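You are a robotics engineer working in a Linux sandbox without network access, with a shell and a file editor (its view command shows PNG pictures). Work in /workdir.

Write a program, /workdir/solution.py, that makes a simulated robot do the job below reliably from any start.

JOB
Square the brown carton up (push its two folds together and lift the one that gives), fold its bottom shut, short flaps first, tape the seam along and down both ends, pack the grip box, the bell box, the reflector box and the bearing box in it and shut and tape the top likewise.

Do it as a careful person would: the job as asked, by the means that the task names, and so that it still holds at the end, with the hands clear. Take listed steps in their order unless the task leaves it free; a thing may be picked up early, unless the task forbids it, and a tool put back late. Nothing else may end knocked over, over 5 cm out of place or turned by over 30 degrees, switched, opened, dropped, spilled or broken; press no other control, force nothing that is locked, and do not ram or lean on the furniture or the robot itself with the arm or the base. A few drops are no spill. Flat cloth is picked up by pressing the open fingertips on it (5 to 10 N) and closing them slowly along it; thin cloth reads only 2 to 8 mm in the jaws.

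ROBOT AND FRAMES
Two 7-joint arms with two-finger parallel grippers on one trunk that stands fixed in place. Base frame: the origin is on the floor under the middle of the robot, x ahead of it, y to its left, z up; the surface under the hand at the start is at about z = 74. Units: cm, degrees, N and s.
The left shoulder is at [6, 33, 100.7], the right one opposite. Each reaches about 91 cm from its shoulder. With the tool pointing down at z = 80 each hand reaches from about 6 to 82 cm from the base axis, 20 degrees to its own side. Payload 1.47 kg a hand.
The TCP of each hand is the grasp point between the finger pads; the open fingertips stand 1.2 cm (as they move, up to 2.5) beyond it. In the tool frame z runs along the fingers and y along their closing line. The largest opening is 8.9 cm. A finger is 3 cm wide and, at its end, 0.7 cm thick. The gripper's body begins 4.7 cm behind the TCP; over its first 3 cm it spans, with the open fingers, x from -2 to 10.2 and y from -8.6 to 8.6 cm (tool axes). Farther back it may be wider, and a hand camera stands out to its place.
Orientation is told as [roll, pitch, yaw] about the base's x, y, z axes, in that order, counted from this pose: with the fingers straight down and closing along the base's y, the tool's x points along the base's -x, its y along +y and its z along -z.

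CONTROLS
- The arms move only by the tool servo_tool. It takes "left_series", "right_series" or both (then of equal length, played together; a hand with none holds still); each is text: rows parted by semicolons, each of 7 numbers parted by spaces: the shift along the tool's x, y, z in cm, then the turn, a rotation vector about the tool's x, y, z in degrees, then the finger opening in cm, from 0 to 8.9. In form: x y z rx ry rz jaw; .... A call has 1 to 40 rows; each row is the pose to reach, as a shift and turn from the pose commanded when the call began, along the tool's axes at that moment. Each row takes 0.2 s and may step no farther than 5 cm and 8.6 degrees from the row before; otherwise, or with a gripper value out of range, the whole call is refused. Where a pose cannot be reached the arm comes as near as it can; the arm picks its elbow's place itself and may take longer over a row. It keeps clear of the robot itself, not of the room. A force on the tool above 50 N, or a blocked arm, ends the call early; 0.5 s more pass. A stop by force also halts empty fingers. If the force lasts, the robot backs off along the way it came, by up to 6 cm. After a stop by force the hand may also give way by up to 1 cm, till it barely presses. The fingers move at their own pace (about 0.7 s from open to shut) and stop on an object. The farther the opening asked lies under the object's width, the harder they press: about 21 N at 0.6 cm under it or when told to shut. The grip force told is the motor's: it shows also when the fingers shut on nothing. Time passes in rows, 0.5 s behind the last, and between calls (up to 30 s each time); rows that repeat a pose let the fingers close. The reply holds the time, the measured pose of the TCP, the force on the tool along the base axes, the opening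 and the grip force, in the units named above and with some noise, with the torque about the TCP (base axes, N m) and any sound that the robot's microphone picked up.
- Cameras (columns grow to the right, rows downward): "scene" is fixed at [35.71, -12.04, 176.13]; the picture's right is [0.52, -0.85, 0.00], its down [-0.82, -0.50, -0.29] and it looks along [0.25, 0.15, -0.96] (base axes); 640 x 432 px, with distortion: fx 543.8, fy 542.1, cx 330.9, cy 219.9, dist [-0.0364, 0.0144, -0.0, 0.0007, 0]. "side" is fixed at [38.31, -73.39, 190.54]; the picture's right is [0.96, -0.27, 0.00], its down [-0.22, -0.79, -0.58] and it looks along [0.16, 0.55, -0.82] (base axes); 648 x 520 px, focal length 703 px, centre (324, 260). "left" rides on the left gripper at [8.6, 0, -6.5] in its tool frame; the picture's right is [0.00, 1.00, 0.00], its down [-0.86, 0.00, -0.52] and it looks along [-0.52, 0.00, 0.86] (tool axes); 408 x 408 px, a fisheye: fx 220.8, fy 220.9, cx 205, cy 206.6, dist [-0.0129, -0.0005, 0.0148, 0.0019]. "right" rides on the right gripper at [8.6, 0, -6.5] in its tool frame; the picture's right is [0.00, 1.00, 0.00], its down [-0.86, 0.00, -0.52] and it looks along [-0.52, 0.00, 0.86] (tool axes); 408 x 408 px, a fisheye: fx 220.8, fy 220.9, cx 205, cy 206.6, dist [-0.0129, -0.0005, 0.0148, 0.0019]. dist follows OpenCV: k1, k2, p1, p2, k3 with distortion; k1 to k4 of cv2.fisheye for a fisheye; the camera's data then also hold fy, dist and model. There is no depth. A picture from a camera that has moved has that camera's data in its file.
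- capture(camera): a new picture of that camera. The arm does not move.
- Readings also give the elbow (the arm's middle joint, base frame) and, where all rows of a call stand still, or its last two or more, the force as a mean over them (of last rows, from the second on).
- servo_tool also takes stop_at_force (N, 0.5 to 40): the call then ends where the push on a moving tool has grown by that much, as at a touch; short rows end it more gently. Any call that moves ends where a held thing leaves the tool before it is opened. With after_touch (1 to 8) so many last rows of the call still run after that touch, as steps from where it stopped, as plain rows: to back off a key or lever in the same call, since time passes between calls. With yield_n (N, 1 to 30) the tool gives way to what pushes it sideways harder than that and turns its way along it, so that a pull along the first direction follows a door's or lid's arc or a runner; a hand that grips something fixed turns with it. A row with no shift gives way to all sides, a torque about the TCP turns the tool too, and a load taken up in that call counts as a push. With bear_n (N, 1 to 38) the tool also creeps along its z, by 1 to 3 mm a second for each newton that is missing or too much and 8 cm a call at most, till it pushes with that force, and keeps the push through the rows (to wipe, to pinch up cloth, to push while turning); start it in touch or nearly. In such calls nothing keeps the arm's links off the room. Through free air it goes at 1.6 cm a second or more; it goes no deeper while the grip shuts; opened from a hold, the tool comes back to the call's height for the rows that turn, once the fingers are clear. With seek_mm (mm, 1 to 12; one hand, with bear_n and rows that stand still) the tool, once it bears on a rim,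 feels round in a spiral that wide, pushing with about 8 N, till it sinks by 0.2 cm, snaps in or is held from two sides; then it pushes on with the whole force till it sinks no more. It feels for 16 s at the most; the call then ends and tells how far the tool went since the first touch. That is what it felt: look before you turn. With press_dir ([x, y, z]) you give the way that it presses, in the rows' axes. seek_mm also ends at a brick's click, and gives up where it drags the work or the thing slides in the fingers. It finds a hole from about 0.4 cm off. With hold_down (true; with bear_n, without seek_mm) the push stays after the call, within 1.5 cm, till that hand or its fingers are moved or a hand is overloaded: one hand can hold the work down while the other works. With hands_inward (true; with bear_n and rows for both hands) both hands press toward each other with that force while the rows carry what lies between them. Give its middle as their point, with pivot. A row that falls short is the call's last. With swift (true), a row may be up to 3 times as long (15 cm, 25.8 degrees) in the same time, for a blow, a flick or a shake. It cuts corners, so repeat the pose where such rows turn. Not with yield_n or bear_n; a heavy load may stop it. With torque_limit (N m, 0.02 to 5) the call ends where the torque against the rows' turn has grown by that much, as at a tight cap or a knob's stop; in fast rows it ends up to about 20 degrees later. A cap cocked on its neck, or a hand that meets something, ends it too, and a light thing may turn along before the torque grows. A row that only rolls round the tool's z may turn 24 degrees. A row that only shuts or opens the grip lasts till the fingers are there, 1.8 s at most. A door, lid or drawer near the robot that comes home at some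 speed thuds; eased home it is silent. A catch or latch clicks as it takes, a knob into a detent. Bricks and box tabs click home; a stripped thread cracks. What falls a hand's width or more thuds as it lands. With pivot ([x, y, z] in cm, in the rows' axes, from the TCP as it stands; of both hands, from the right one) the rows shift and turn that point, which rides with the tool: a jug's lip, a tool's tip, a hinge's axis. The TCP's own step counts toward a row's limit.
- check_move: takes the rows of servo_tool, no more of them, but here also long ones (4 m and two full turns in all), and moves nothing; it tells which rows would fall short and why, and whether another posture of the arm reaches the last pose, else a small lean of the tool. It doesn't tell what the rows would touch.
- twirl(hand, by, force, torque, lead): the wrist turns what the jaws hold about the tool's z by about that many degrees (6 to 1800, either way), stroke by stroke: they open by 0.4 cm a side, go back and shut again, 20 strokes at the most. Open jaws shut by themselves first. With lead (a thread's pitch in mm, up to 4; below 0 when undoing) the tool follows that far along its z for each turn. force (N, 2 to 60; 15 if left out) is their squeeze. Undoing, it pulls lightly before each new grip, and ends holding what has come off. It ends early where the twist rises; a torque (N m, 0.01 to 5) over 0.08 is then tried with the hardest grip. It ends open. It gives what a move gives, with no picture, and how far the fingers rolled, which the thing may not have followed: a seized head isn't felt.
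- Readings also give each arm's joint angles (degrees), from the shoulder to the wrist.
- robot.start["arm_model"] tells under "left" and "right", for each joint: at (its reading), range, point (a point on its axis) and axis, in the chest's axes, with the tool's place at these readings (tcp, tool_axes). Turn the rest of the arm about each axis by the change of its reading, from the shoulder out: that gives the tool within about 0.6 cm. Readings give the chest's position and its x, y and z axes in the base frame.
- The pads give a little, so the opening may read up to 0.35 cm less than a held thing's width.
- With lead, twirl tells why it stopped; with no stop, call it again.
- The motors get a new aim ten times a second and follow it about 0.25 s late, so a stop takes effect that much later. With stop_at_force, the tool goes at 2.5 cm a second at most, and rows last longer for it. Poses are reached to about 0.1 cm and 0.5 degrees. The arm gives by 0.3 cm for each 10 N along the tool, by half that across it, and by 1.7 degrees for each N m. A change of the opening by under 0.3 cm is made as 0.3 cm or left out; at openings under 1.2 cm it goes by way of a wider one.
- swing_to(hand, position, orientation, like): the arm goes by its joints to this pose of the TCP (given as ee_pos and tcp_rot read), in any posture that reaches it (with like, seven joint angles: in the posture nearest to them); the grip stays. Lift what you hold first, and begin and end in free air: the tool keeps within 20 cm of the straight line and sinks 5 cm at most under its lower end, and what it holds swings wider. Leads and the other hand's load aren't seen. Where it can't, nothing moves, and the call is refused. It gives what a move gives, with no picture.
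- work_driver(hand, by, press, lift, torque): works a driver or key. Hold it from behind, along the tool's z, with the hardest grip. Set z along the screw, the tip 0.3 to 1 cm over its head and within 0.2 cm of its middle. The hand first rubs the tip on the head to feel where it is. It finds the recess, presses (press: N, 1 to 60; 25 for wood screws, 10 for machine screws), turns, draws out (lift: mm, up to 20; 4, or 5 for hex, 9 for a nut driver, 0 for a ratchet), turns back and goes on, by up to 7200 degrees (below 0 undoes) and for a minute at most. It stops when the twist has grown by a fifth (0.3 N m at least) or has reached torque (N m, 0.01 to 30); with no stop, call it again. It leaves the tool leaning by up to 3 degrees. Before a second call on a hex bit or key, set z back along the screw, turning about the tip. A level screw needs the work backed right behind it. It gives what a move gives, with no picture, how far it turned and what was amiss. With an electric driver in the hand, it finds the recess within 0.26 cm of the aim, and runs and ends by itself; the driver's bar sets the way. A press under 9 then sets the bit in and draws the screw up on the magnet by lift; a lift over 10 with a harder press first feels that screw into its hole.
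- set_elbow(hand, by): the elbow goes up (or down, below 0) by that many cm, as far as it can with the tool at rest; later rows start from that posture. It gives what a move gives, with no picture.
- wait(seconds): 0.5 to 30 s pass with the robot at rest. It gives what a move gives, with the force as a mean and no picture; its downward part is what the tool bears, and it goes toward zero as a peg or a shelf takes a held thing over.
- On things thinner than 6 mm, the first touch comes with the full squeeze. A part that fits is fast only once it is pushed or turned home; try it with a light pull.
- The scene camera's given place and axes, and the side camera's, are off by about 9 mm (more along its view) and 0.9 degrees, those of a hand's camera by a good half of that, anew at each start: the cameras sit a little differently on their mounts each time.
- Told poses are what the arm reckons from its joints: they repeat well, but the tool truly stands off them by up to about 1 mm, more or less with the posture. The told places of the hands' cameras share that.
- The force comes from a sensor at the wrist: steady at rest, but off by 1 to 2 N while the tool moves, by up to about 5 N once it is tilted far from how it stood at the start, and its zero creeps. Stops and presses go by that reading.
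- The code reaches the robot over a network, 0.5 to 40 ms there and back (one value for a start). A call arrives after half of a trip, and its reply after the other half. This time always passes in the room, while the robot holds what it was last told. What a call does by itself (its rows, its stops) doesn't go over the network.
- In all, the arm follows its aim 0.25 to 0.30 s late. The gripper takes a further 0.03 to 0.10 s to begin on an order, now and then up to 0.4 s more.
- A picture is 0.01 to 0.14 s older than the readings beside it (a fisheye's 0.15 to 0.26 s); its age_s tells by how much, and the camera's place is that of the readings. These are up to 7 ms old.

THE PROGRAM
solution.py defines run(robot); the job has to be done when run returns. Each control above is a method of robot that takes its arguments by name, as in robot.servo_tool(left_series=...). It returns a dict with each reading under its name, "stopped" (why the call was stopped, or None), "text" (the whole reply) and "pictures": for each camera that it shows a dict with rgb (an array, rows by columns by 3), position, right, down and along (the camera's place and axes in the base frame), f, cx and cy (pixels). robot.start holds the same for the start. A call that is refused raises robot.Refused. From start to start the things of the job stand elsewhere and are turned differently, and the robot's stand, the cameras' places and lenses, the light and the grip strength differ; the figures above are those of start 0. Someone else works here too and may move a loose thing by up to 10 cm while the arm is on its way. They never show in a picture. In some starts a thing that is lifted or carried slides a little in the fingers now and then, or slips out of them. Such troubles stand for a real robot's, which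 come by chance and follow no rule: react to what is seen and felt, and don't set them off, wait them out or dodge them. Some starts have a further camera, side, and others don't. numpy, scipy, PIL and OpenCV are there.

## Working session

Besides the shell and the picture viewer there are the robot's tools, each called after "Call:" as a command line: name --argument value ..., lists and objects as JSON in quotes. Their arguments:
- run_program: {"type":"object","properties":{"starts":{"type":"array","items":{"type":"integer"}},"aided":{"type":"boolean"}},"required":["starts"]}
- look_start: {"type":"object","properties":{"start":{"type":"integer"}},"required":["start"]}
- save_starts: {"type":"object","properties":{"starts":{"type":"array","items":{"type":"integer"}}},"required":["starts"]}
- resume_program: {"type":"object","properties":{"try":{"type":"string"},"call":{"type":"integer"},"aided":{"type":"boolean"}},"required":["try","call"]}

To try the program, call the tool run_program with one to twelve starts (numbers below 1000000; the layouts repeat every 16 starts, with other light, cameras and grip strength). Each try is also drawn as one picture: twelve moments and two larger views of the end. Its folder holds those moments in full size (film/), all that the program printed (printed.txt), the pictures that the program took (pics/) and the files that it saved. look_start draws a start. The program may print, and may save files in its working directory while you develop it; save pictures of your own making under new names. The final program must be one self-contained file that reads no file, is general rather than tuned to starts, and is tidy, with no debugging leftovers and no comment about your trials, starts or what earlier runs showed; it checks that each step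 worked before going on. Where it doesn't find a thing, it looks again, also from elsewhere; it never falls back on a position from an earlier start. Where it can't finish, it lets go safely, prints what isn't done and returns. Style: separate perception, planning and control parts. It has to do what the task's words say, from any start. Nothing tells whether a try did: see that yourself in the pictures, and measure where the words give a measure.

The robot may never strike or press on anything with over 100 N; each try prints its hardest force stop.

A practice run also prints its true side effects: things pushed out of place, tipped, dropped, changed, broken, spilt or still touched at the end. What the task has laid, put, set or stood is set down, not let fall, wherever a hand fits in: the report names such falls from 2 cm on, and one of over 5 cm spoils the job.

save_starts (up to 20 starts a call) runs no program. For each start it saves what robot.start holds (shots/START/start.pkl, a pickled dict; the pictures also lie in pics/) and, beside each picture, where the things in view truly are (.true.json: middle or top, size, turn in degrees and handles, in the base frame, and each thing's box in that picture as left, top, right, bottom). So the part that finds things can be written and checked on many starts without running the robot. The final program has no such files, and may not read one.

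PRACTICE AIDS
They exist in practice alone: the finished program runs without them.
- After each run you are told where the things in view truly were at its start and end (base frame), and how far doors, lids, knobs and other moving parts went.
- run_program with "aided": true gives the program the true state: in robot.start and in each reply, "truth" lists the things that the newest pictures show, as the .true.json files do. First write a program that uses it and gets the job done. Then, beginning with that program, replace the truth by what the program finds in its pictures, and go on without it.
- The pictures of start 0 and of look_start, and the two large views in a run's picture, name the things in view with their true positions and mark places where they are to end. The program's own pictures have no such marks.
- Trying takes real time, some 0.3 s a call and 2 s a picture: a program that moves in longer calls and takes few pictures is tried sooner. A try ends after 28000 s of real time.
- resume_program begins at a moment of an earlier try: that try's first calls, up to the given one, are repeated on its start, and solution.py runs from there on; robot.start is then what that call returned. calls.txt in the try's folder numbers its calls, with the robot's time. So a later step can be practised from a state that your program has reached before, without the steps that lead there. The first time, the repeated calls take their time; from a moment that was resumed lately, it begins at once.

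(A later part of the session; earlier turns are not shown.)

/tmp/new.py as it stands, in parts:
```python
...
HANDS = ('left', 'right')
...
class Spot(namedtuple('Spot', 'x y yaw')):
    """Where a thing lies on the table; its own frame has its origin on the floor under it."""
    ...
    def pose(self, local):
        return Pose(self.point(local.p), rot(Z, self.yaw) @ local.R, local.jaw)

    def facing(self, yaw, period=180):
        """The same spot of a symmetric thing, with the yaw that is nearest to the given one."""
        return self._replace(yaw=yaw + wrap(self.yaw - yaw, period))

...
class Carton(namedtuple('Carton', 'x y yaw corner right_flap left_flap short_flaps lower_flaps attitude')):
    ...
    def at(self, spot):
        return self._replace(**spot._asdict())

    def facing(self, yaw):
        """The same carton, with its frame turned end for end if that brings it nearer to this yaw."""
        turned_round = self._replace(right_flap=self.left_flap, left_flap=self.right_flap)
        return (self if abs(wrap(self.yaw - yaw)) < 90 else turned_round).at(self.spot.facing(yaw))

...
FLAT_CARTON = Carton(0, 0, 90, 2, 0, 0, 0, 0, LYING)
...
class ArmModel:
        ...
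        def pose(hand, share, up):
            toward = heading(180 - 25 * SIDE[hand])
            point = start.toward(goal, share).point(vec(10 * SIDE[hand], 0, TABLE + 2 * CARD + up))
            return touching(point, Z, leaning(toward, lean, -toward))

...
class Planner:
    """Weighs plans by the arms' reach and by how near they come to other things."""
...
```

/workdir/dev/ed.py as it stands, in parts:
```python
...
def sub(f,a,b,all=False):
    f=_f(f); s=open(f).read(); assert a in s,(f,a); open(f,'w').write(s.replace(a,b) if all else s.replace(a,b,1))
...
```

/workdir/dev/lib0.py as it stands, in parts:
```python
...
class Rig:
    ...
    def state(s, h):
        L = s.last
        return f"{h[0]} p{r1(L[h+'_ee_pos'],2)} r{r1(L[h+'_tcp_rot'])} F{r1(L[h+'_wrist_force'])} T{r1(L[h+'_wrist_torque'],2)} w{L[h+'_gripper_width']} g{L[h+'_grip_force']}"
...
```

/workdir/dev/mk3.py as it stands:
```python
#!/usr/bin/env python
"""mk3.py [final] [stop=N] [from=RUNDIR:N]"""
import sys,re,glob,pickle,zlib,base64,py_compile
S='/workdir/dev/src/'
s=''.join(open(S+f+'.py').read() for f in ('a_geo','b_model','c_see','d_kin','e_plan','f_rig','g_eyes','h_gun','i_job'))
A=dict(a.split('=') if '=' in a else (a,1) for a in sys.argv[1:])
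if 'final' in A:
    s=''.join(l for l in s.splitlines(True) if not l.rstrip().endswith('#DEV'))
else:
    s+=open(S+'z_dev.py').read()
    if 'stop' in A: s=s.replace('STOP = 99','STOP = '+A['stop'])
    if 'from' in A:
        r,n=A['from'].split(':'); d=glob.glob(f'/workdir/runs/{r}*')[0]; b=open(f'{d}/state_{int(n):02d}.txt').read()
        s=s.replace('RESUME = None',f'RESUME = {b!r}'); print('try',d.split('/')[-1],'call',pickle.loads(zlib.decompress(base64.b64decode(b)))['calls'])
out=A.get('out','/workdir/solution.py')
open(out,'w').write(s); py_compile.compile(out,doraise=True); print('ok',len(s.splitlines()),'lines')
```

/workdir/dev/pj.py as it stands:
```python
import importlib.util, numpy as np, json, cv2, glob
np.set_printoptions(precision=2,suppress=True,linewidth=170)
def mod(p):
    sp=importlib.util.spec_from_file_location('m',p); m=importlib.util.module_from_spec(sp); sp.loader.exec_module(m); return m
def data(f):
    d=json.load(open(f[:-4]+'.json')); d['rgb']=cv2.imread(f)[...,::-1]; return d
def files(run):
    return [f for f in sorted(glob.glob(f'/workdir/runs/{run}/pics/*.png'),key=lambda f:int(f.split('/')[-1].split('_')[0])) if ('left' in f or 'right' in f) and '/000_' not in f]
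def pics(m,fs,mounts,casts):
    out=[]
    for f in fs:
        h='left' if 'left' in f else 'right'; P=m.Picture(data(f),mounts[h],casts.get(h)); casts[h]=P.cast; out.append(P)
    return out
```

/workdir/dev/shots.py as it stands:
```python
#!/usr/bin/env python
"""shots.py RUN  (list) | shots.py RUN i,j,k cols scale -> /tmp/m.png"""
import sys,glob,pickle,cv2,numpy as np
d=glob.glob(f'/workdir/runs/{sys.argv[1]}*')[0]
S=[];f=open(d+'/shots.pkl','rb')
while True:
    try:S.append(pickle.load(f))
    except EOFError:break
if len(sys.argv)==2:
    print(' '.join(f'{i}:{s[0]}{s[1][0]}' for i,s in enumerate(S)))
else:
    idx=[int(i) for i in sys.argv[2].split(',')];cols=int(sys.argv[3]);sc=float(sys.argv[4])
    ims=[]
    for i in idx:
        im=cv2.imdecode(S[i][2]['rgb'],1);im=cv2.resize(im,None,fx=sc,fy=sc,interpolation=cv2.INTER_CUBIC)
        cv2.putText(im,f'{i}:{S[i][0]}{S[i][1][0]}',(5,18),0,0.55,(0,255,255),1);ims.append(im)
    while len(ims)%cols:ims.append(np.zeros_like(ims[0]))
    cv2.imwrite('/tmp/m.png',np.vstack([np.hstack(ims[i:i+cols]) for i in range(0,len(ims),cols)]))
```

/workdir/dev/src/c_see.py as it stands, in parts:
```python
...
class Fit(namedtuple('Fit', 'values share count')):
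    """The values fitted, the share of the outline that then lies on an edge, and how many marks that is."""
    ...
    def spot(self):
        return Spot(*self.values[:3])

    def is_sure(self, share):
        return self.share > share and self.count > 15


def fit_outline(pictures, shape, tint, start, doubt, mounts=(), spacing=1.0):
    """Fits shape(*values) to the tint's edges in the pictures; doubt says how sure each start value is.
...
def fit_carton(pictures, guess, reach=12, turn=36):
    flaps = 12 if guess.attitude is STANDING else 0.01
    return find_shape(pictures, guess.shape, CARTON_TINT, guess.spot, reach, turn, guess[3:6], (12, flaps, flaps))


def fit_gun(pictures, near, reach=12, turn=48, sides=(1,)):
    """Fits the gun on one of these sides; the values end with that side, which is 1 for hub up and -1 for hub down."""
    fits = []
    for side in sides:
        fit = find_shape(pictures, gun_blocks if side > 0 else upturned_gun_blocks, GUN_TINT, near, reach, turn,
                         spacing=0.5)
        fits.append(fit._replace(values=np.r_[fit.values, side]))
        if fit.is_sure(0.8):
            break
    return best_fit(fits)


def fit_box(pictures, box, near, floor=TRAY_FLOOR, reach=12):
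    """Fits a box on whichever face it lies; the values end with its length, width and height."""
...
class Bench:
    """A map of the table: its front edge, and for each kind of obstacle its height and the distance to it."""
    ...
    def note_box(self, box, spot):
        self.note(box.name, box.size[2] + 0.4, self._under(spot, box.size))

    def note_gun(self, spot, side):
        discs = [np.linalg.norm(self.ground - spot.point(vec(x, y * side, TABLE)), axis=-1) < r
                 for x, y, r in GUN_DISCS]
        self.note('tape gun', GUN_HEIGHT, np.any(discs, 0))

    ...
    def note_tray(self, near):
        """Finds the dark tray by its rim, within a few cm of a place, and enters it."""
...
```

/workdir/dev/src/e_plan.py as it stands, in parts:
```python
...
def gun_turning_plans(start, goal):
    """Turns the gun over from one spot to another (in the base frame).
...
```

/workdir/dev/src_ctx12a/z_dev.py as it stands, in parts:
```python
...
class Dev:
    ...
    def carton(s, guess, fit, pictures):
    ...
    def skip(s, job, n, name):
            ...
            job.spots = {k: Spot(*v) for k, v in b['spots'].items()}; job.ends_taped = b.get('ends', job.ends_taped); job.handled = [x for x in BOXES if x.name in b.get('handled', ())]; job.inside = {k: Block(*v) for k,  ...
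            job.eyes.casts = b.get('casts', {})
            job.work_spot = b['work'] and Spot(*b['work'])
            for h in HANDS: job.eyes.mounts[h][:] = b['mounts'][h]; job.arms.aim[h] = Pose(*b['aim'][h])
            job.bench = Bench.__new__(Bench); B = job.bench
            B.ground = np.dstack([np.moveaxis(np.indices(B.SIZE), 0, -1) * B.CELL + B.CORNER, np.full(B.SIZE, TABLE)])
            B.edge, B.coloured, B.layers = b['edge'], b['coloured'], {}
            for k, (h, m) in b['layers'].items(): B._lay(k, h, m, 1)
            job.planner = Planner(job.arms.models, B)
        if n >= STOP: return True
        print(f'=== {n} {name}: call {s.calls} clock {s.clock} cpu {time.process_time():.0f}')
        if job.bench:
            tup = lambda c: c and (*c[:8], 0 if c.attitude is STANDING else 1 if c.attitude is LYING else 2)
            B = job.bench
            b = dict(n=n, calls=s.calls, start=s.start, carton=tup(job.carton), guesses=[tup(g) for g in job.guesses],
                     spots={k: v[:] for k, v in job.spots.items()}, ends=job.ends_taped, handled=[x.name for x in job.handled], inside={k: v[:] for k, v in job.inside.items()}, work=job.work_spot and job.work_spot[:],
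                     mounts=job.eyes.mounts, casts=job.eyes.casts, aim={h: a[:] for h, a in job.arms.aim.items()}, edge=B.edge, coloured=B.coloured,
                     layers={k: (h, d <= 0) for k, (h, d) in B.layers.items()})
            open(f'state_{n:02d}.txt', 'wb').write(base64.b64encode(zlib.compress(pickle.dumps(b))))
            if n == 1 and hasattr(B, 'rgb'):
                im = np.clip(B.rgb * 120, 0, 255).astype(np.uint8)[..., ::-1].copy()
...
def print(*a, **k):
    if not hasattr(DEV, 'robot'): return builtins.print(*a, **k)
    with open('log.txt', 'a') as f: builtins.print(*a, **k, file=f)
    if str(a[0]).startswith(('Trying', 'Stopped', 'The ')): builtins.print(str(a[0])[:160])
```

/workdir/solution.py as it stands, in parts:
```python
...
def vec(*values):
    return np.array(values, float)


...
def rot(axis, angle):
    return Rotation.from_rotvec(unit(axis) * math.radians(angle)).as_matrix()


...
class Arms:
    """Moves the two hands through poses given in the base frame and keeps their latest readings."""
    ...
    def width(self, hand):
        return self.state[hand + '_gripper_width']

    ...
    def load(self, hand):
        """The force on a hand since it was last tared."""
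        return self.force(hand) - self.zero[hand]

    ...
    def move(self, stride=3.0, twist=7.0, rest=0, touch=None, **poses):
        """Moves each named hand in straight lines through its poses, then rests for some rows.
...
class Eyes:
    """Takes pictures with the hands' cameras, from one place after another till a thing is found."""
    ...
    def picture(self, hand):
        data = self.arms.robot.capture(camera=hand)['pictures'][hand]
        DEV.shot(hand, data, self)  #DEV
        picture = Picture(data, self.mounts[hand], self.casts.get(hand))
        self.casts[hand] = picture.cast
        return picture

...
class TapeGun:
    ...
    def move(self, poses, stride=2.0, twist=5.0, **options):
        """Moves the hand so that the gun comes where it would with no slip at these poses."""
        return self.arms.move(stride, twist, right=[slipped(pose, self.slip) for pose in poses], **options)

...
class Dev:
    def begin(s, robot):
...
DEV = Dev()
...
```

```bash
cd /workdir; python - <<'E'
exec(open('/workdir/dev/ed.py').read())
sub('c_see.py','''        fits.append(fit._replace(values=np.r_[fit.values, side]))
        if fit.is_sure(0.8):
''','''        fits.append(Fit(np.r_[fit.values, side], fit.share * min(1, fit.count / 50), fit.count))
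        if fits[-1].is_sure(0.8):
''')
sub('c_see.py','''    """Fits the gun on one of these sides; the values end with that side, which is 1 for hub up and -1 for hub down."""
''','''    """Fits the gun on one of these sides, 1 for hub up and -1 for hub down; the values end with that side.

    A fit to a small part of it counts for less.
    """
''')
sub('z_dev.py',"            job.planner = Planner(job.arms.models, B)\n","""            job.planner = Planner(job.arms.models, B)
            if b.get('gun_home'):
                job.gun_home = Spot(*b['gun_home'])
                for h in HANDS: job.arms.aim[h] = job.arms.pose(h)
""")
E
cd /workdir; python dev/mk3.py final out=/tmp/new.py; cat > dev/mkstate.py <<'E'
"""state blob for a run of a final build: mk(run, n, calls, carton tuple, **more)"""
exec(open('/workdir/dev/pj.py').read())
import pickle,zlib,base64
def mk(run,n,calls,carton,gun_home=False,**more):
    m=mod('/tmp/new.py'); mounts={h:np.zeros(6) for h in m.HANDS}; casts={}; P=pics(m,files(run)[:8],mounts,casts)
    fit=m.fit_carton(P[:2],m.FLAT_CARTON.at(m.CARTON_AREA),35,90); c=m.FLAT_CARTON.at(fit.spot.facing(90))
    f2=m.fit_outline(P,c.shape,m.CARTON_TINT,c[:3],[3,3,10],list(mounts.values()))
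    B=m.Bench(P[:2],f2.spot); spots={'tape gun':m.fit_gun(P[1:2],m.GUN_AREA,30,180).spot}; B.note_gun(spots['tape gun'],1)
    for b in m.BOXES:
        spots[b.name]=m.fit_box(P[:1]+P[2:5],b,m.BOX_AREA,reach=30).spot; B.note_box(b,spots[b.name])
    B.note_tray(np.median([spots[b.name] for b in m.BOXES],0))
    b=dict(n=n,calls=calls,start={},carton=carton,guesses=[carton],spots={k:v[:] for k,v in spots.items()},work=carton[:3],mounts=mounts,casts=casts,
      aim={h:(np.zeros(3),np.eye(3),0) for h in m.HANDS},edge=B.edge,coloured=B.coloured,layers={k:(h,d<=0) for k,(h,d) in B.layers.items()},gun_home=gun_home and spots['tape gun'][:],**more)
    open(f'/workdir/runs/{run}/state_{n:02d}.txt','wb').write(base64.b64encode(zlib.compress(pickle.dumps(b)))); print(spots['tape gun'])
E
python -c "
exec(open('/workdir/dev/mkstate.py').read())
mk('054_start89',6,218,(52.4,-18.2,190,90,52,52,88,0,0),True)"; python dev/mk3.py from=054_start89:6 stop=7
```

```text
ok 2376 lines
Spot(x=np.float64(55.05303249831181), y=np.float64(-60.56738245438227), yaw=np.float64(26.09587122555119))
try 054_start89 call 218
ok 2524 lines
```

Call:
resume_program --try "054_start89" --call 218 --aided true

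```text
start 89: the program ran to its end; ended at 814 s after 128 calls; force stops 0; side effects: none; picture: runs/057_start89/film.png
truly, at the start (base frame, cm): brown carton middle [60.1, -15.6, 74.2], turned -82.0 degrees; grip box middle [62.9, 14.9, 75.9], turned -95.0 degrees; brown carton inside top [55.9, -16.2, 81.3], turned -82.0 degrees; bell box middle [49.9, 16.0, 76.4], turned -95.0 degrees; reflector box middle [49.1, 6.7, 75.7], turned -95.0 degrees; bearing box middle [61.6, 5.7, 75.9], turned -95.0 degrees; brown carton back bottom flap middle [53.8, -30.6, 75.1], turned to 0.0 degrees (shut 90.0, open 0.0); brown carton back wall middle [62.1, -29.4, 75.1], turned to 178.0 degrees (shut 90.0, open 0.0); brown carton right wall middle [62.5, -32.4, 74.4], turned to 2.0 degrees (shut 90.0, open 0.0); brown carton back top flap middle [70.4, -28.2, 75.1], turned to 0.0 degrees (shut 90.0, open 0.0); red tape gun middle [62.6, -54.9, 76.9], turned 26.0 degrees; brown carton front bottom flap middle [51.8, -16.8, 74.2], turned to 0.0 degrees (shut 90.0, open 0.0); brown carton left bottom flap middle [51.8, -13.7, 74.8], turned to 0.0 degrees (shut 90.0, open 0.0); brown carton left wall middle [59.7, -12.6, 74.8], turned to 2.0 degrees (shut 90.0, open 0.0); black spares tray middle [57.0, 10.9, 74.7], turned -95.0 degrees; brown carton front top flap middle [68.4, -14.4, 74.2], turned to 0.0 degrees (shut 90.0, open 0.0)
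truly, at the end (base frame, cm): brown carton middle [53.4, -25.3, 85.9], turned 10.0 degrees; grip box middle [62.9, 14.9, 75.9], turned -95.0 degrees; brown carton inside top [52.2, -18.2, 90.1], turned 10.0 degrees; bell box middle [49.9, 16.0, 76.4], turned -95.0 degrees; reflector box middle [49.1, 6.7, 75.7], turned -95.0 degrees; bearing box middle [61.6, 5.7, 75.9], turned -95.0 degrees; brown carton front bottom flap middle [53.0, -22.5, 92.9], turned to 52.0 degrees (shut 90.0, open 0.0); brown carton left bottom flap middle [46.0, -19.4, 90.2], turned to 92.7 degrees (shut 90.0, open 0.0); brown carton left wall middle [42.5, -19.9, 85.9], turned to 87.7 degrees (shut 90.0, open 0.0); brown carton back bottom flap middle [52.0, -13.9, 92.9], turned to 52.6 degrees (shut 90.0, open 0.0); brown carton right bottom flap middle [59.0, -16.9, 90.4], turned to 88.6 degrees (shut 90.0, open 0.0); brown carton front top flap middle [53.5, -25.4, 77.5], turned to -0.6 degrees (shut 90.0, open 0.0); brown carton left top flap middle [42.5, -19.9, 77.9], turned to 0.0 degrees (shut 90.0, open 0.0); brown carton right wall middle [62.5, -16.5, 85.9], turned to 87.7 degrees (shut 90.0, open 0.0); brown carton back wall middle [51.5, -11.1, 85.9], turned to 92.3 degrees (shut 90.0, open 0.0); red tape gun middle [59.8, -64.3, 78.9], turned 50.0 degrees
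truly, parts that move: brown carton back bottom flap turns from 90 (shut) to 0 (open) degrees: 0 at the start, 0 to 52.6 on the way, 52.6 at the end; brown carton back wall turns from 90 (shut) to 0 (open) degrees: 178 at the start, 92.3 to 178 on the way, 92.3 at the end; brown carton right wall turns from 90 (shut) to 0 (open) degrees: 2 at the start, 2 to 87.7 on the way, 87.7 at the end; brown carton back top flap turns from 90 (shut) to 0 (open) degrees: 0 at the start, 0 to 1.6 on the way, 1.6 at the end; brown carton front bottom flap turns from 90 (shut) to 0 (open) degrees: 0 at the start, 0 to 52 on the way, 52 at the end; brown carton left bottom flap turns from 90 (shut) to 0 (open) degrees: 0 at the start, 0 to 92.7 on the way, 92.7 at the end; brown carton left wall turns from 90 (shut) to 0 (open) degrees: 2 at the start, 2 to 87.7 on the way, 87.7 at the end; brown carton front top flap turns from 90 (shut) to 0 (open) degrees: 0 at the start, -0.6 to 0 on the way, -0.6 at the end
Trying to tape the bottom: a hand met something on its way in.
Trying to tape the bottom: something is in the way.
Stopped: the tape gun is not found. Not done: tape the bottom, turn the carton over, spread the top flaps, pack the grip box, pack the bell box, pack the reflec
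```

```bash
cd /workdir; grep -v "roll\|press\|  slip\|TRUE \[5.*bbf\|^     \[\|carton$" runs/057_start89/log.txt | cut -c1-170 | head -60
```

```text
=== 6 tape the bottom: call 218 clock 531.2 cpu 0
  find tape gun [ 55.  -51.8  41.3  -1. ] 0.25 41 TRUE [80.4, -43.3, 76.1] -140.0 tilt 176
  find tape gun [ 67.3 -47.9  39.9  -1. ] 0.41 91 TRUE [80.4, -43.3, 76.1] -140.0 tilt 176
  find tape gun [  80.8  -43.  -139.8   -1. ] 0.69 170 TRUE [80.4, -43.3, 76.1] -140.0 tilt 176
  find tape gun [  80.5  -43.3 -140.4   -1. ] 0.91 124 TRUE [80.4, -43.3, 76.1] -140.0 tilt 176
  costs [   34.1    35.3 77072.7 77072.8] chose 0 34.6
    stop: stopped in row 17 (right hand): the force on the tool changed by as much as was asked; the commanded pose now lies on the row's line, as far along as the tool g
Trying to tape the bottom: a hand met something on its way in.
     in <lambda>:1999 > tape:2281 > return_gun:2271 > haul:2241 > feel_in:1668 call 244
  find tape gun [ 53.9 -52.7  40.7  -1. ] 0.17 33 TRUE [80.2, -43.0, 76.1] -138.0 tilt 176
  find tape gun [ 67.5 -47.6  42.5  -1. ] 0.37 73 TRUE [80.2, -43.0, 76.1] -138.0 tilt 176
  find tape gun [  80.5  -42.8 -138.2   -1. ] 0.69 165 TRUE [80.2, -43.0, 76.1] -138.0 tilt 176
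  find tape gun [  80.2  -43.1 -138.6   -1. ] 0.91 124 TRUE [80.2, -43.0, 76.1] -138.0 tilt 176
  costs [   26.5    27.2 47541.6 47942.3] chose 0 27.0
    pinch 2.2
  find tape gun [ 53.1 -57.4  25.3  -1. ] 0.75 84 TRUE [52.8, -57.7, 76.1] 26.0 tilt 176
  find tape gun [ 52.9 -57.6  25.2  -1. ] 0.82 87 TRUE [52.8, -57.7, 76.1] 26.0 tilt 176
  costs [1.2 1.3 1.4 1.5] chose 0 1.2
    pinch 2.2
    stop: stopped in row 25 (right hand): the force on the tool changed by as much as was asked; the commanded pose now lies on the row's line, as far along as the tool g
Trying to tape the bottom: something is in the way.
     in <lambda>:1999 > tape:2281 > return_gun:2271 > haul:2248 call 301
  find tape gun [  54.7  -71.  -135.9   -1. ] 0.55 42 TRUE [53.7, -71.5, 77.2] 50.0 tilt 90
  find tape gun [ 54.4 -71.3  43.9  -1. ] 0.39 79 TRUE [53.7, -71.5, 77.2] 50.0 tilt 90
  find tape gun [ 54.4 -71.2  43.9  -1. ] 0.47 94 TRUE [53.7, -71.5, 77.2] 50.0 tilt 90
  find tape gun [  63.6  -57.3 -128.9    1. ] 0.32 69 TRUE [53.7, -71.5, 77.2] 50.0 tilt 90
  find tape gun [  63.3  -57.8 -129.4    1. ] 0.29 63 TRUE [53.7, -71.5, 77.2] 50.0 tilt 90
  find tape gun [  61.9  -60.3 -111.9   -1. ] 0.44 88 TRUE [53.7, -71.5, 77.2] 50.0 tilt 90
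  find tape gun [  63.5  -58.  -132.4    1. ] 0.35 104 TRUE [53.7, -71.5, 77.2] 50.0 tilt 90
Stopped: the tape gun is not found. Not done: tape the bottom, turn the carton over, spread the top flaps, pack the grip box, pack the bell box, pack the reflector box, p
```

```bash
cd /workdir; tail -62 runs/057_start89/calls.txt | head -22 | tr '\n' ';'; ls runs/057_start89/film; python - <<'E'
import cv2,glob,numpy as np
fs=sorted(glob.glob('/workdir/runs/057_start89/film/*'))
ims=[cv2.resize(cv2.imread(f)[0:260,200:640],None,fx=0.9,fy=0.9) for f in fs[-8:]]
cv2.imwrite('/tmp/m.png',np.vstack([np.hstack(ims[:4]),np.hstack(ims[4:8])]))
E
```

```text
285 681.8 s servo_tool;286 683.6 s swing_to;287 686.3 s servo_tool;288 686.3 s capture;289 688.5 s servo_tool;290 689.2 s swing_to;291 691.2 s servo_tool;292 691.2 s capture;293 693.3 s servo_tool;294 694.5 s swing_to;295 697.1 s servo_tool;296 704.6 s servo_tool;297 706.6 s servo_tool;298 719.8 s servo_tool;299 728.9 s servo_tool;300 735.1 s servo_tool;301 737.1 s servo_tool;302 737.1 s capture;303 738.6 s servo_tool;304 739.4 s servo_tool;305 741.2 s servo_tool;306 742.0 s swing_to;00_529s.png
01_558s.png
02_587s.png
03_587s.png
04_618s.png
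05_653s.png
06_688s.png
07_729s.png
08_737s.png
09_737s.png
10_778s.png
11_814s.png
```

View /tmp/m.png

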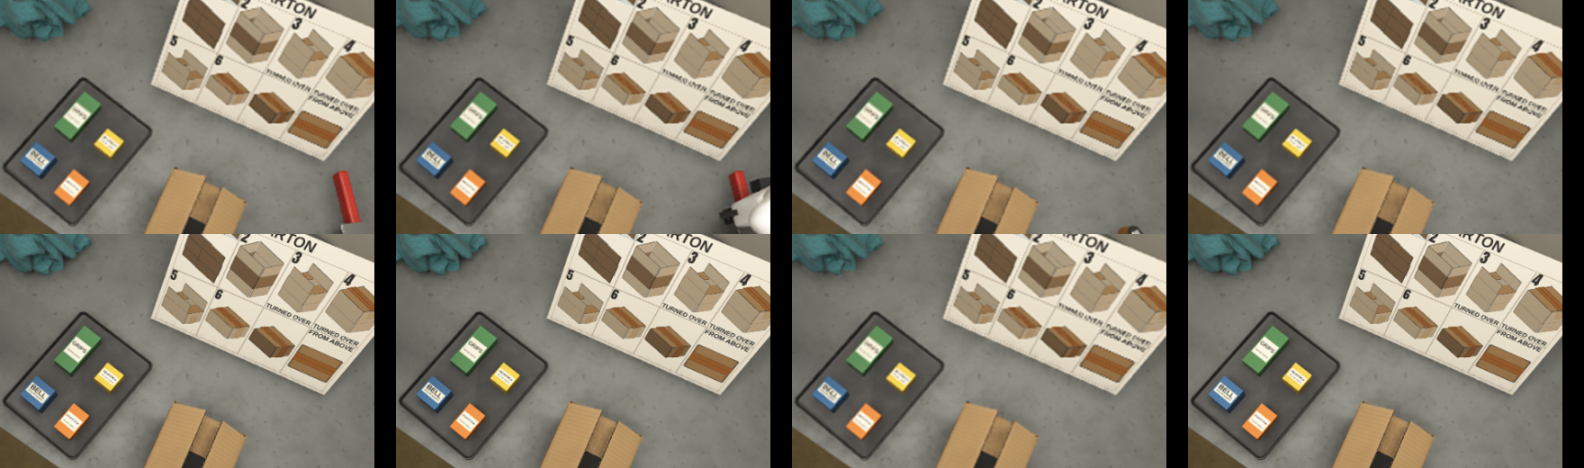

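```bash
cd /workdir; python dev/mk3.py; cat >> solution.py <<'E'

def run(robot):
    DEV.begin(robot)
    arms=Arms(robot); eyes=Eyes(arms); arms.aim['right']=arms.aim['right']._replace(jaw=0.0)
    start,goal=Spot(52.9,-57.6,25.2),Spot(55.05,-60.57,26.1)
    path=gun_turning_plans(start,goal)[0]['slide']['right']
    for i in (0,3,6,9,11,12,15,18,19,20,21,22,23):
        j=getattr(DEV,'j',-1); DEV.j=i
        st=arms.move(1.0,4,rest=2,touch=12,right=path[j+1:i+1])
        eyes.picture('right'); t=DEV.T.get('red tape gun'); h=arms.pose('right')
        d=vec(*t['handles'][0])-t['centre']
        print(i,'tcp',(h.p-start.centre)@rot(Z,start.yaw),'handle',(t['handles'][0]-start.centre)@rot(Z,start.yaw),'d',d@rot(Z,start.yaw),'tilt',t['tilt'],'foot',t['foot_top_z'],'F',arms.load('right')@rot(Z,start.yaw),'T',arms.state['right_wrist_torque'],arms.width('right'))
        if st: break
E
```

```text
ok 2524 lines
```

Call:
resume_program --try "057_start89" --call 297 --aided true

```text
start 89: the program ran to its end; ended at 744 s after 20 calls; force stops 0; side effects: tape gun is still touched; picture: runs/058_start89/film.png
truly, at the start (base frame, cm): brown carton middle [60.1, -15.6, 74.2], turned -82.0 degrees; grip box middle [62.9, 14.9, 75.9], turned -95.0 degrees; brown carton inside top [55.9, -16.2, 81.3], turned -82.0 degrees; bell box middle [49.9, 16.0, 76.4], turned -95.0 degrees; reflector box middle [49.1, 6.7, 75.7], turned -95.0 degrees; bearing box middle [61.6, 5.7, 75.9], turned -95.0 degrees; brown carton back bottom flap middle [53.8, -30.6, 75.1], turned to 0.0 degrees (shut 90.0, open 0.0); brown carton back wall middle [62.1, -29.4, 75.1], turned to 178.0 degrees (shut 90.0, open 0.0); brown carton right wall middle [62.5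, -32.4, 74.4], turned to 2.0 degrees (shut 90.0, open 0.0); brown carton back top flap middle [70.4, -28.2, 75.1], turned to 0.0 degrees (shut 90.0, open 0.0); red tape gun middle [62.6, -54.9, 76.9], turned 26.0 degrees; brown carton front bottom flap middle [51.8, -16.8, 74.2], turned to 0.0 degrees (shut 90.0, open 0.0); brown carton left bottom flap middle [51.8, -13.7, 74.8], turned to 0.0 degrees (shut 90.0, open 0.0); brown carton left wall middle [59.7, -12.6, 74.8], turned to 2.0 degrees (shut 90.0, open 0.0); black spares tray middle [57.0, 10.9, 74.7], turned -95.0 degrees; brown carton front top flap middle [68.4, -14.4, 74.2], turned to 0.0 degrees (shut 90.0, open 0.0)
truly, at the end (base frame, cm): brown carton middle [53.4, -25.3, 85.9], turned 10.0 degrees; grip box middle [62.9, 14.9, 75.9], turned -95.0 degrees; brown carton inside top [52.2, -18.2, 90.1], turned 10.0 degrees; bell box middle [49.9, 16.0, 76.4], turned -95.0 degrees; reflector box middle [49.1, 6.7, 75.7], turned -95.0 degrees; bearing box middle [61.6, 5.7, 75.9], turned -95.0 degrees; red tape gun middle [69.9, -51.8, 88.1], turned 24.0 degrees; brown carton front bottom flap middle [53.0, -22.5, 92.9], turned to 52.0 degrees (shut 90.0, open 0.0); yellow duster middle [81.8, -77.4, 76.0], its own corners [[87.5, -74.3, 74.1], [91.4, -82.0, 74.1], [82.2, -74.8, 78.7], [76.0, -70.0, 74.1]], 21% lying open; brown carton front top flap middle [53.5, -25.4, 77.5], turned to -0.6 degrees (shut 90.0, open 0.0); brown carton right bottom flap middle [59.0, -16.9, 90.4], turned to 88.6 degrees (shut 90.0, open 0.0); brown carton back bottom flap middle [52.0, -13.9, 92.9], turned to 52.6 degrees (shut 90.0, open 0.0); black spares tray middle [57.0, 10.9, 74.7], turned -95.0 degrees; brown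 carton right wall middle [62.5, -16.5, 85.9], turned to 87.7 degrees (shut 90.0, open 0.0); brown carton left bottom flap middle [46.0, -19.4, 90.2], turned to 92.7 degrees (shut 90.0, open 0.0); brown carton back wall middle [51.5, -11.1, 85.9], turned to 92.3 degrees (shut 90.0, open 0.0)
truly, parts that move: brown carton back bottom flap turns from 90 (shut) to 0 (open) degrees: 0 at the start, 0 to 52.6 on the way, 52.6 at the end; brown carton back wall turns from 90 (shut) to 0 (open) degrees: 178 at the start, 92.3 to 178 on the way, 92.3 at the end; brown carton right wall turns from 90 (shut) to 0 (open) degrees: 2 at the start, 2 to 87.7 on the way, 87.7 at the end; brown carton back top flap turns from 90 (shut) to 0 (open) degrees: 0 at the start, 0 to 1.6 on the way, 1.6 at the end; brown carton front bottom flap turns from 90 (shut) to 0 (open) degrees: 0 at the start, 0 to 52 on the way, 52 at the end; brown carton left bottom flap turns from 90 (shut) to 0 (open) degrees: 0 at the start, 0 to 92.7 on the way, 92.7 at the end; brown carton left wall turns from 90 (shut) to 0 (open) degrees: 2 at the start, 2 to 87.7 on the way, 87.7 at the end; brown carton front top flap turns from 90 (shut) to 0 (open) degrees: 0 at the start, -0.6 to 0 on the way, -0.6 at the end
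```

```bash
cd /workdir; cat runs/058_start89/log.txt | cut -c1-220; python dev/shots.py 058_start89 0,2,4,5,7,8,9,10 4 0.7
```

```text
0 tcp [-3.44  0.03 77.36] handle [-0.09  0.04 76.2 ] d [-9.35  1.75 -0.6 ] tilt 176 foot [72.9, 80.6] F [-1.79  0.18  0.1 ] T [-0.06, -0.09, -0.06] 2.2
3 tcp [-1.96  0.04 84.24] handle [ 1.47  0.08 82.3 ] d [-9.12  1.75  2.3 ] tilt 166 foot [73.5, 86.6] F [-0.27 -0.1  -3.4 ] T [-0.12, 0.4, -0.04] 2.2
6 tcp [ 1.28 -0.04 90.59] handle [ 4.65  0.02 88.  ] d [-8.14  1.73  4.6 ] tilt 151 foot [73.3, 93.5] F [-0.26 -0.32 -3.9 ] T [-0.05, 0.35, 0.0] 2.2
9 tcp [ 6.    0.   95.76] handle [ 9.17 -0.01 92.7 ] d [-6.84  1.67  6.4 ] tilt 137 foot [73.8, 98.9] F [-0.35 -0.5  -4.3 ] T [-0.09, 0.4, 0.01] 2.2
11 tcp [ 9.92 -0.01 98.5 ] handle [13.06  0.04 95.3 ] d [-6.71  1.72  6.6 ] tilt 135 foot [75.9, 101.6] F [-0.26 -0.54 -4.2 ] T [-0.09, 0.4, 0.01] 2.2
12 tcp [ 10.68  -0.09 105.8 ] handle [ 11.36  -0.04 101.4 ] d [-1.56  1.62  9.3 ] tilt 100 foot [76.4, 107.8] F [ 0.02 -0.67 -3.8 ] T [0.02, 0.06, 0.01] 2.2
15 tcp [ 11.29  -1.75 105.94] handle [ 11.33  -2.46 101.5 ] d [1.67 1.43 9.2 ] tilt 99 foot [76.6, 107.9] F [-0.17 -0.36 -4.1 ] T [0.14, -0.1, 0.01] 2.2
18 tcp [ 11.94  -3.5  106.16] handle [ 11.27  -3.53 101.7 ] d [ 1.52 -1.71  9.2 ] tilt 99 foot [76.9, 108.2] F [ 0.1  -0.49 -3.9 ] T [-0.02, -0.14, 0.02] 2.2
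19 tcp [ 11.23  -3.44 102.9 ] handle [13.23 -3.35 98.9 ] d [-4.03 -1.75  8.5 ] tilt 64 foot [75.3, 105.5] F [-0.48 -0.32 -3.9 ] T [-0.18, 0.15, -0.01] 2.2
    stop: stopped in row 4 (right hand): the force on the tool changed by as much as was asked; the commanded pose now lies on the row's line, as far along as the tool got
20 tcp [ 11.18  -3.57 100.29] handle [13.33 -3.62 96.4 ] d [-4.52 -1.63  8.3 ] tilt 61 foot [73.2, 103.1] F [ 0.22  0.23 -3.  ] T [-0.13, 0.09, 0.0] 2.2Traceback (most recent call last):
  File "/workdir/dev/shots.py", line 15, in <module>
    im=cv2.imdecode(S[i][2]['rgb'],1);im=cv2.resize(im,None,fx=sc,fy=sc,interpolation=cv2.INTER_CUBIC)
                    ~^^^
IndexError: list index out of range
```

View /tmp/m.png

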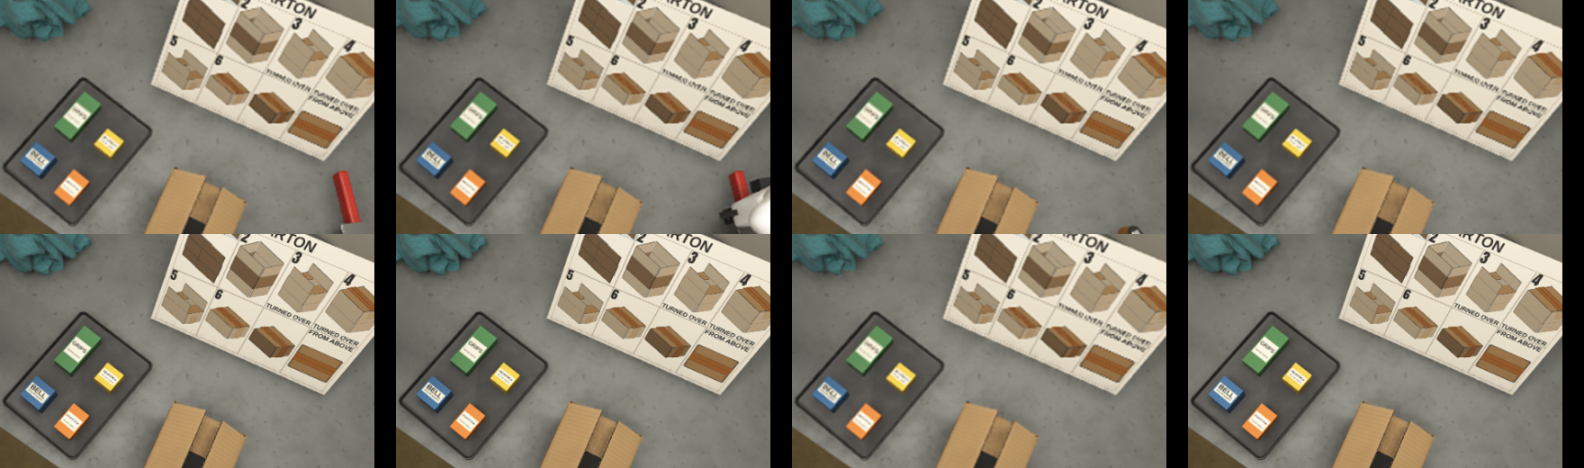

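```bash
cd /workdir; ls dev/src; grep -n "gun_turning_plans" -r dev/src; sed -n '/def gun_return/,/^    def [a-z_]*(self.*carton.*):$/p' dev/src/e_plan.py | head -150
```

```text
a_geo.py
b_model.py
c_see.py
d_kin.py
e_plan.py
f_rig.py
g_eyes.py
h_gun.py
i_job.py
s1.py
s2.py
z_dev.py
dev/src/e_plan.py:290:def gun_turning_plans(start, goal):
dev/src/e_plan.py:678:                return self.choose(gun_turning_plans(spot, home), HERE, ignore=['tape gun']), home
    def gun_return(self, spot, side, home, carton):
        """The next plan for a stray gun on its way home, and the spot that it leads to.

        The gun is dragged nearer if its handle is out of reach, hauled home by that, and there turned hub up.
        """
        spot, hub, outline = spot.facing(home.yaw, 360), HUB * [1, side, 1], GUN_OUTLINE * [1, side, 1]
        goal = home if side > 0 else Spot(*home.point(3.5 * Y)[:2], home.yaw)
        nearer = Spot(*(spot.centre + home.point(5 * X) - spot.point(hub))[:2], spot.yaw)
        self.bench.note_carton(carton)
        try:
            if side < 0 and spot.apart(goal) < 4:
                return self.choose(gun_turning_plans(spot, home), HERE, ignore=['tape gun']), home
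            with contextlib.suppress(Failed):
                way = self.way(spot, goal, outline, 9, ['tape gun'])
                return self.choose(gun_haul_plans(way), HERE, ignore=['tape gun']), goal
            plans = gun_drag_plans(self.way(spot, nearer, outline, 9, ['tape gun']), hub, self.models['right'].shoulder)
            return self.choose(plans, HERE, ignore=['tape gun']), nearer
        finally:
            self.bench.forget('carton')

    def _picks(self, box, tilt, spot, cartons):
```

```bash
cd /workdir; wc -l dev/src/*
```

```text
   118 dev/src/a_geo.py
   190 dev/src/b_model.py
   423 dev/src/c_see.py
   110 dev/src/d_kin.py
   724 dev/src/e_plan.py
   166 dev/src/f_rig.py
   106 dev/src/g_eyes.py
   131 dev/src/h_gun.py
   447 dev/src/i_job.py
    25 dev/src/s1.py
    15 dev/src/s2.py
   109 dev/src/z_dev.py
  2564 total
```

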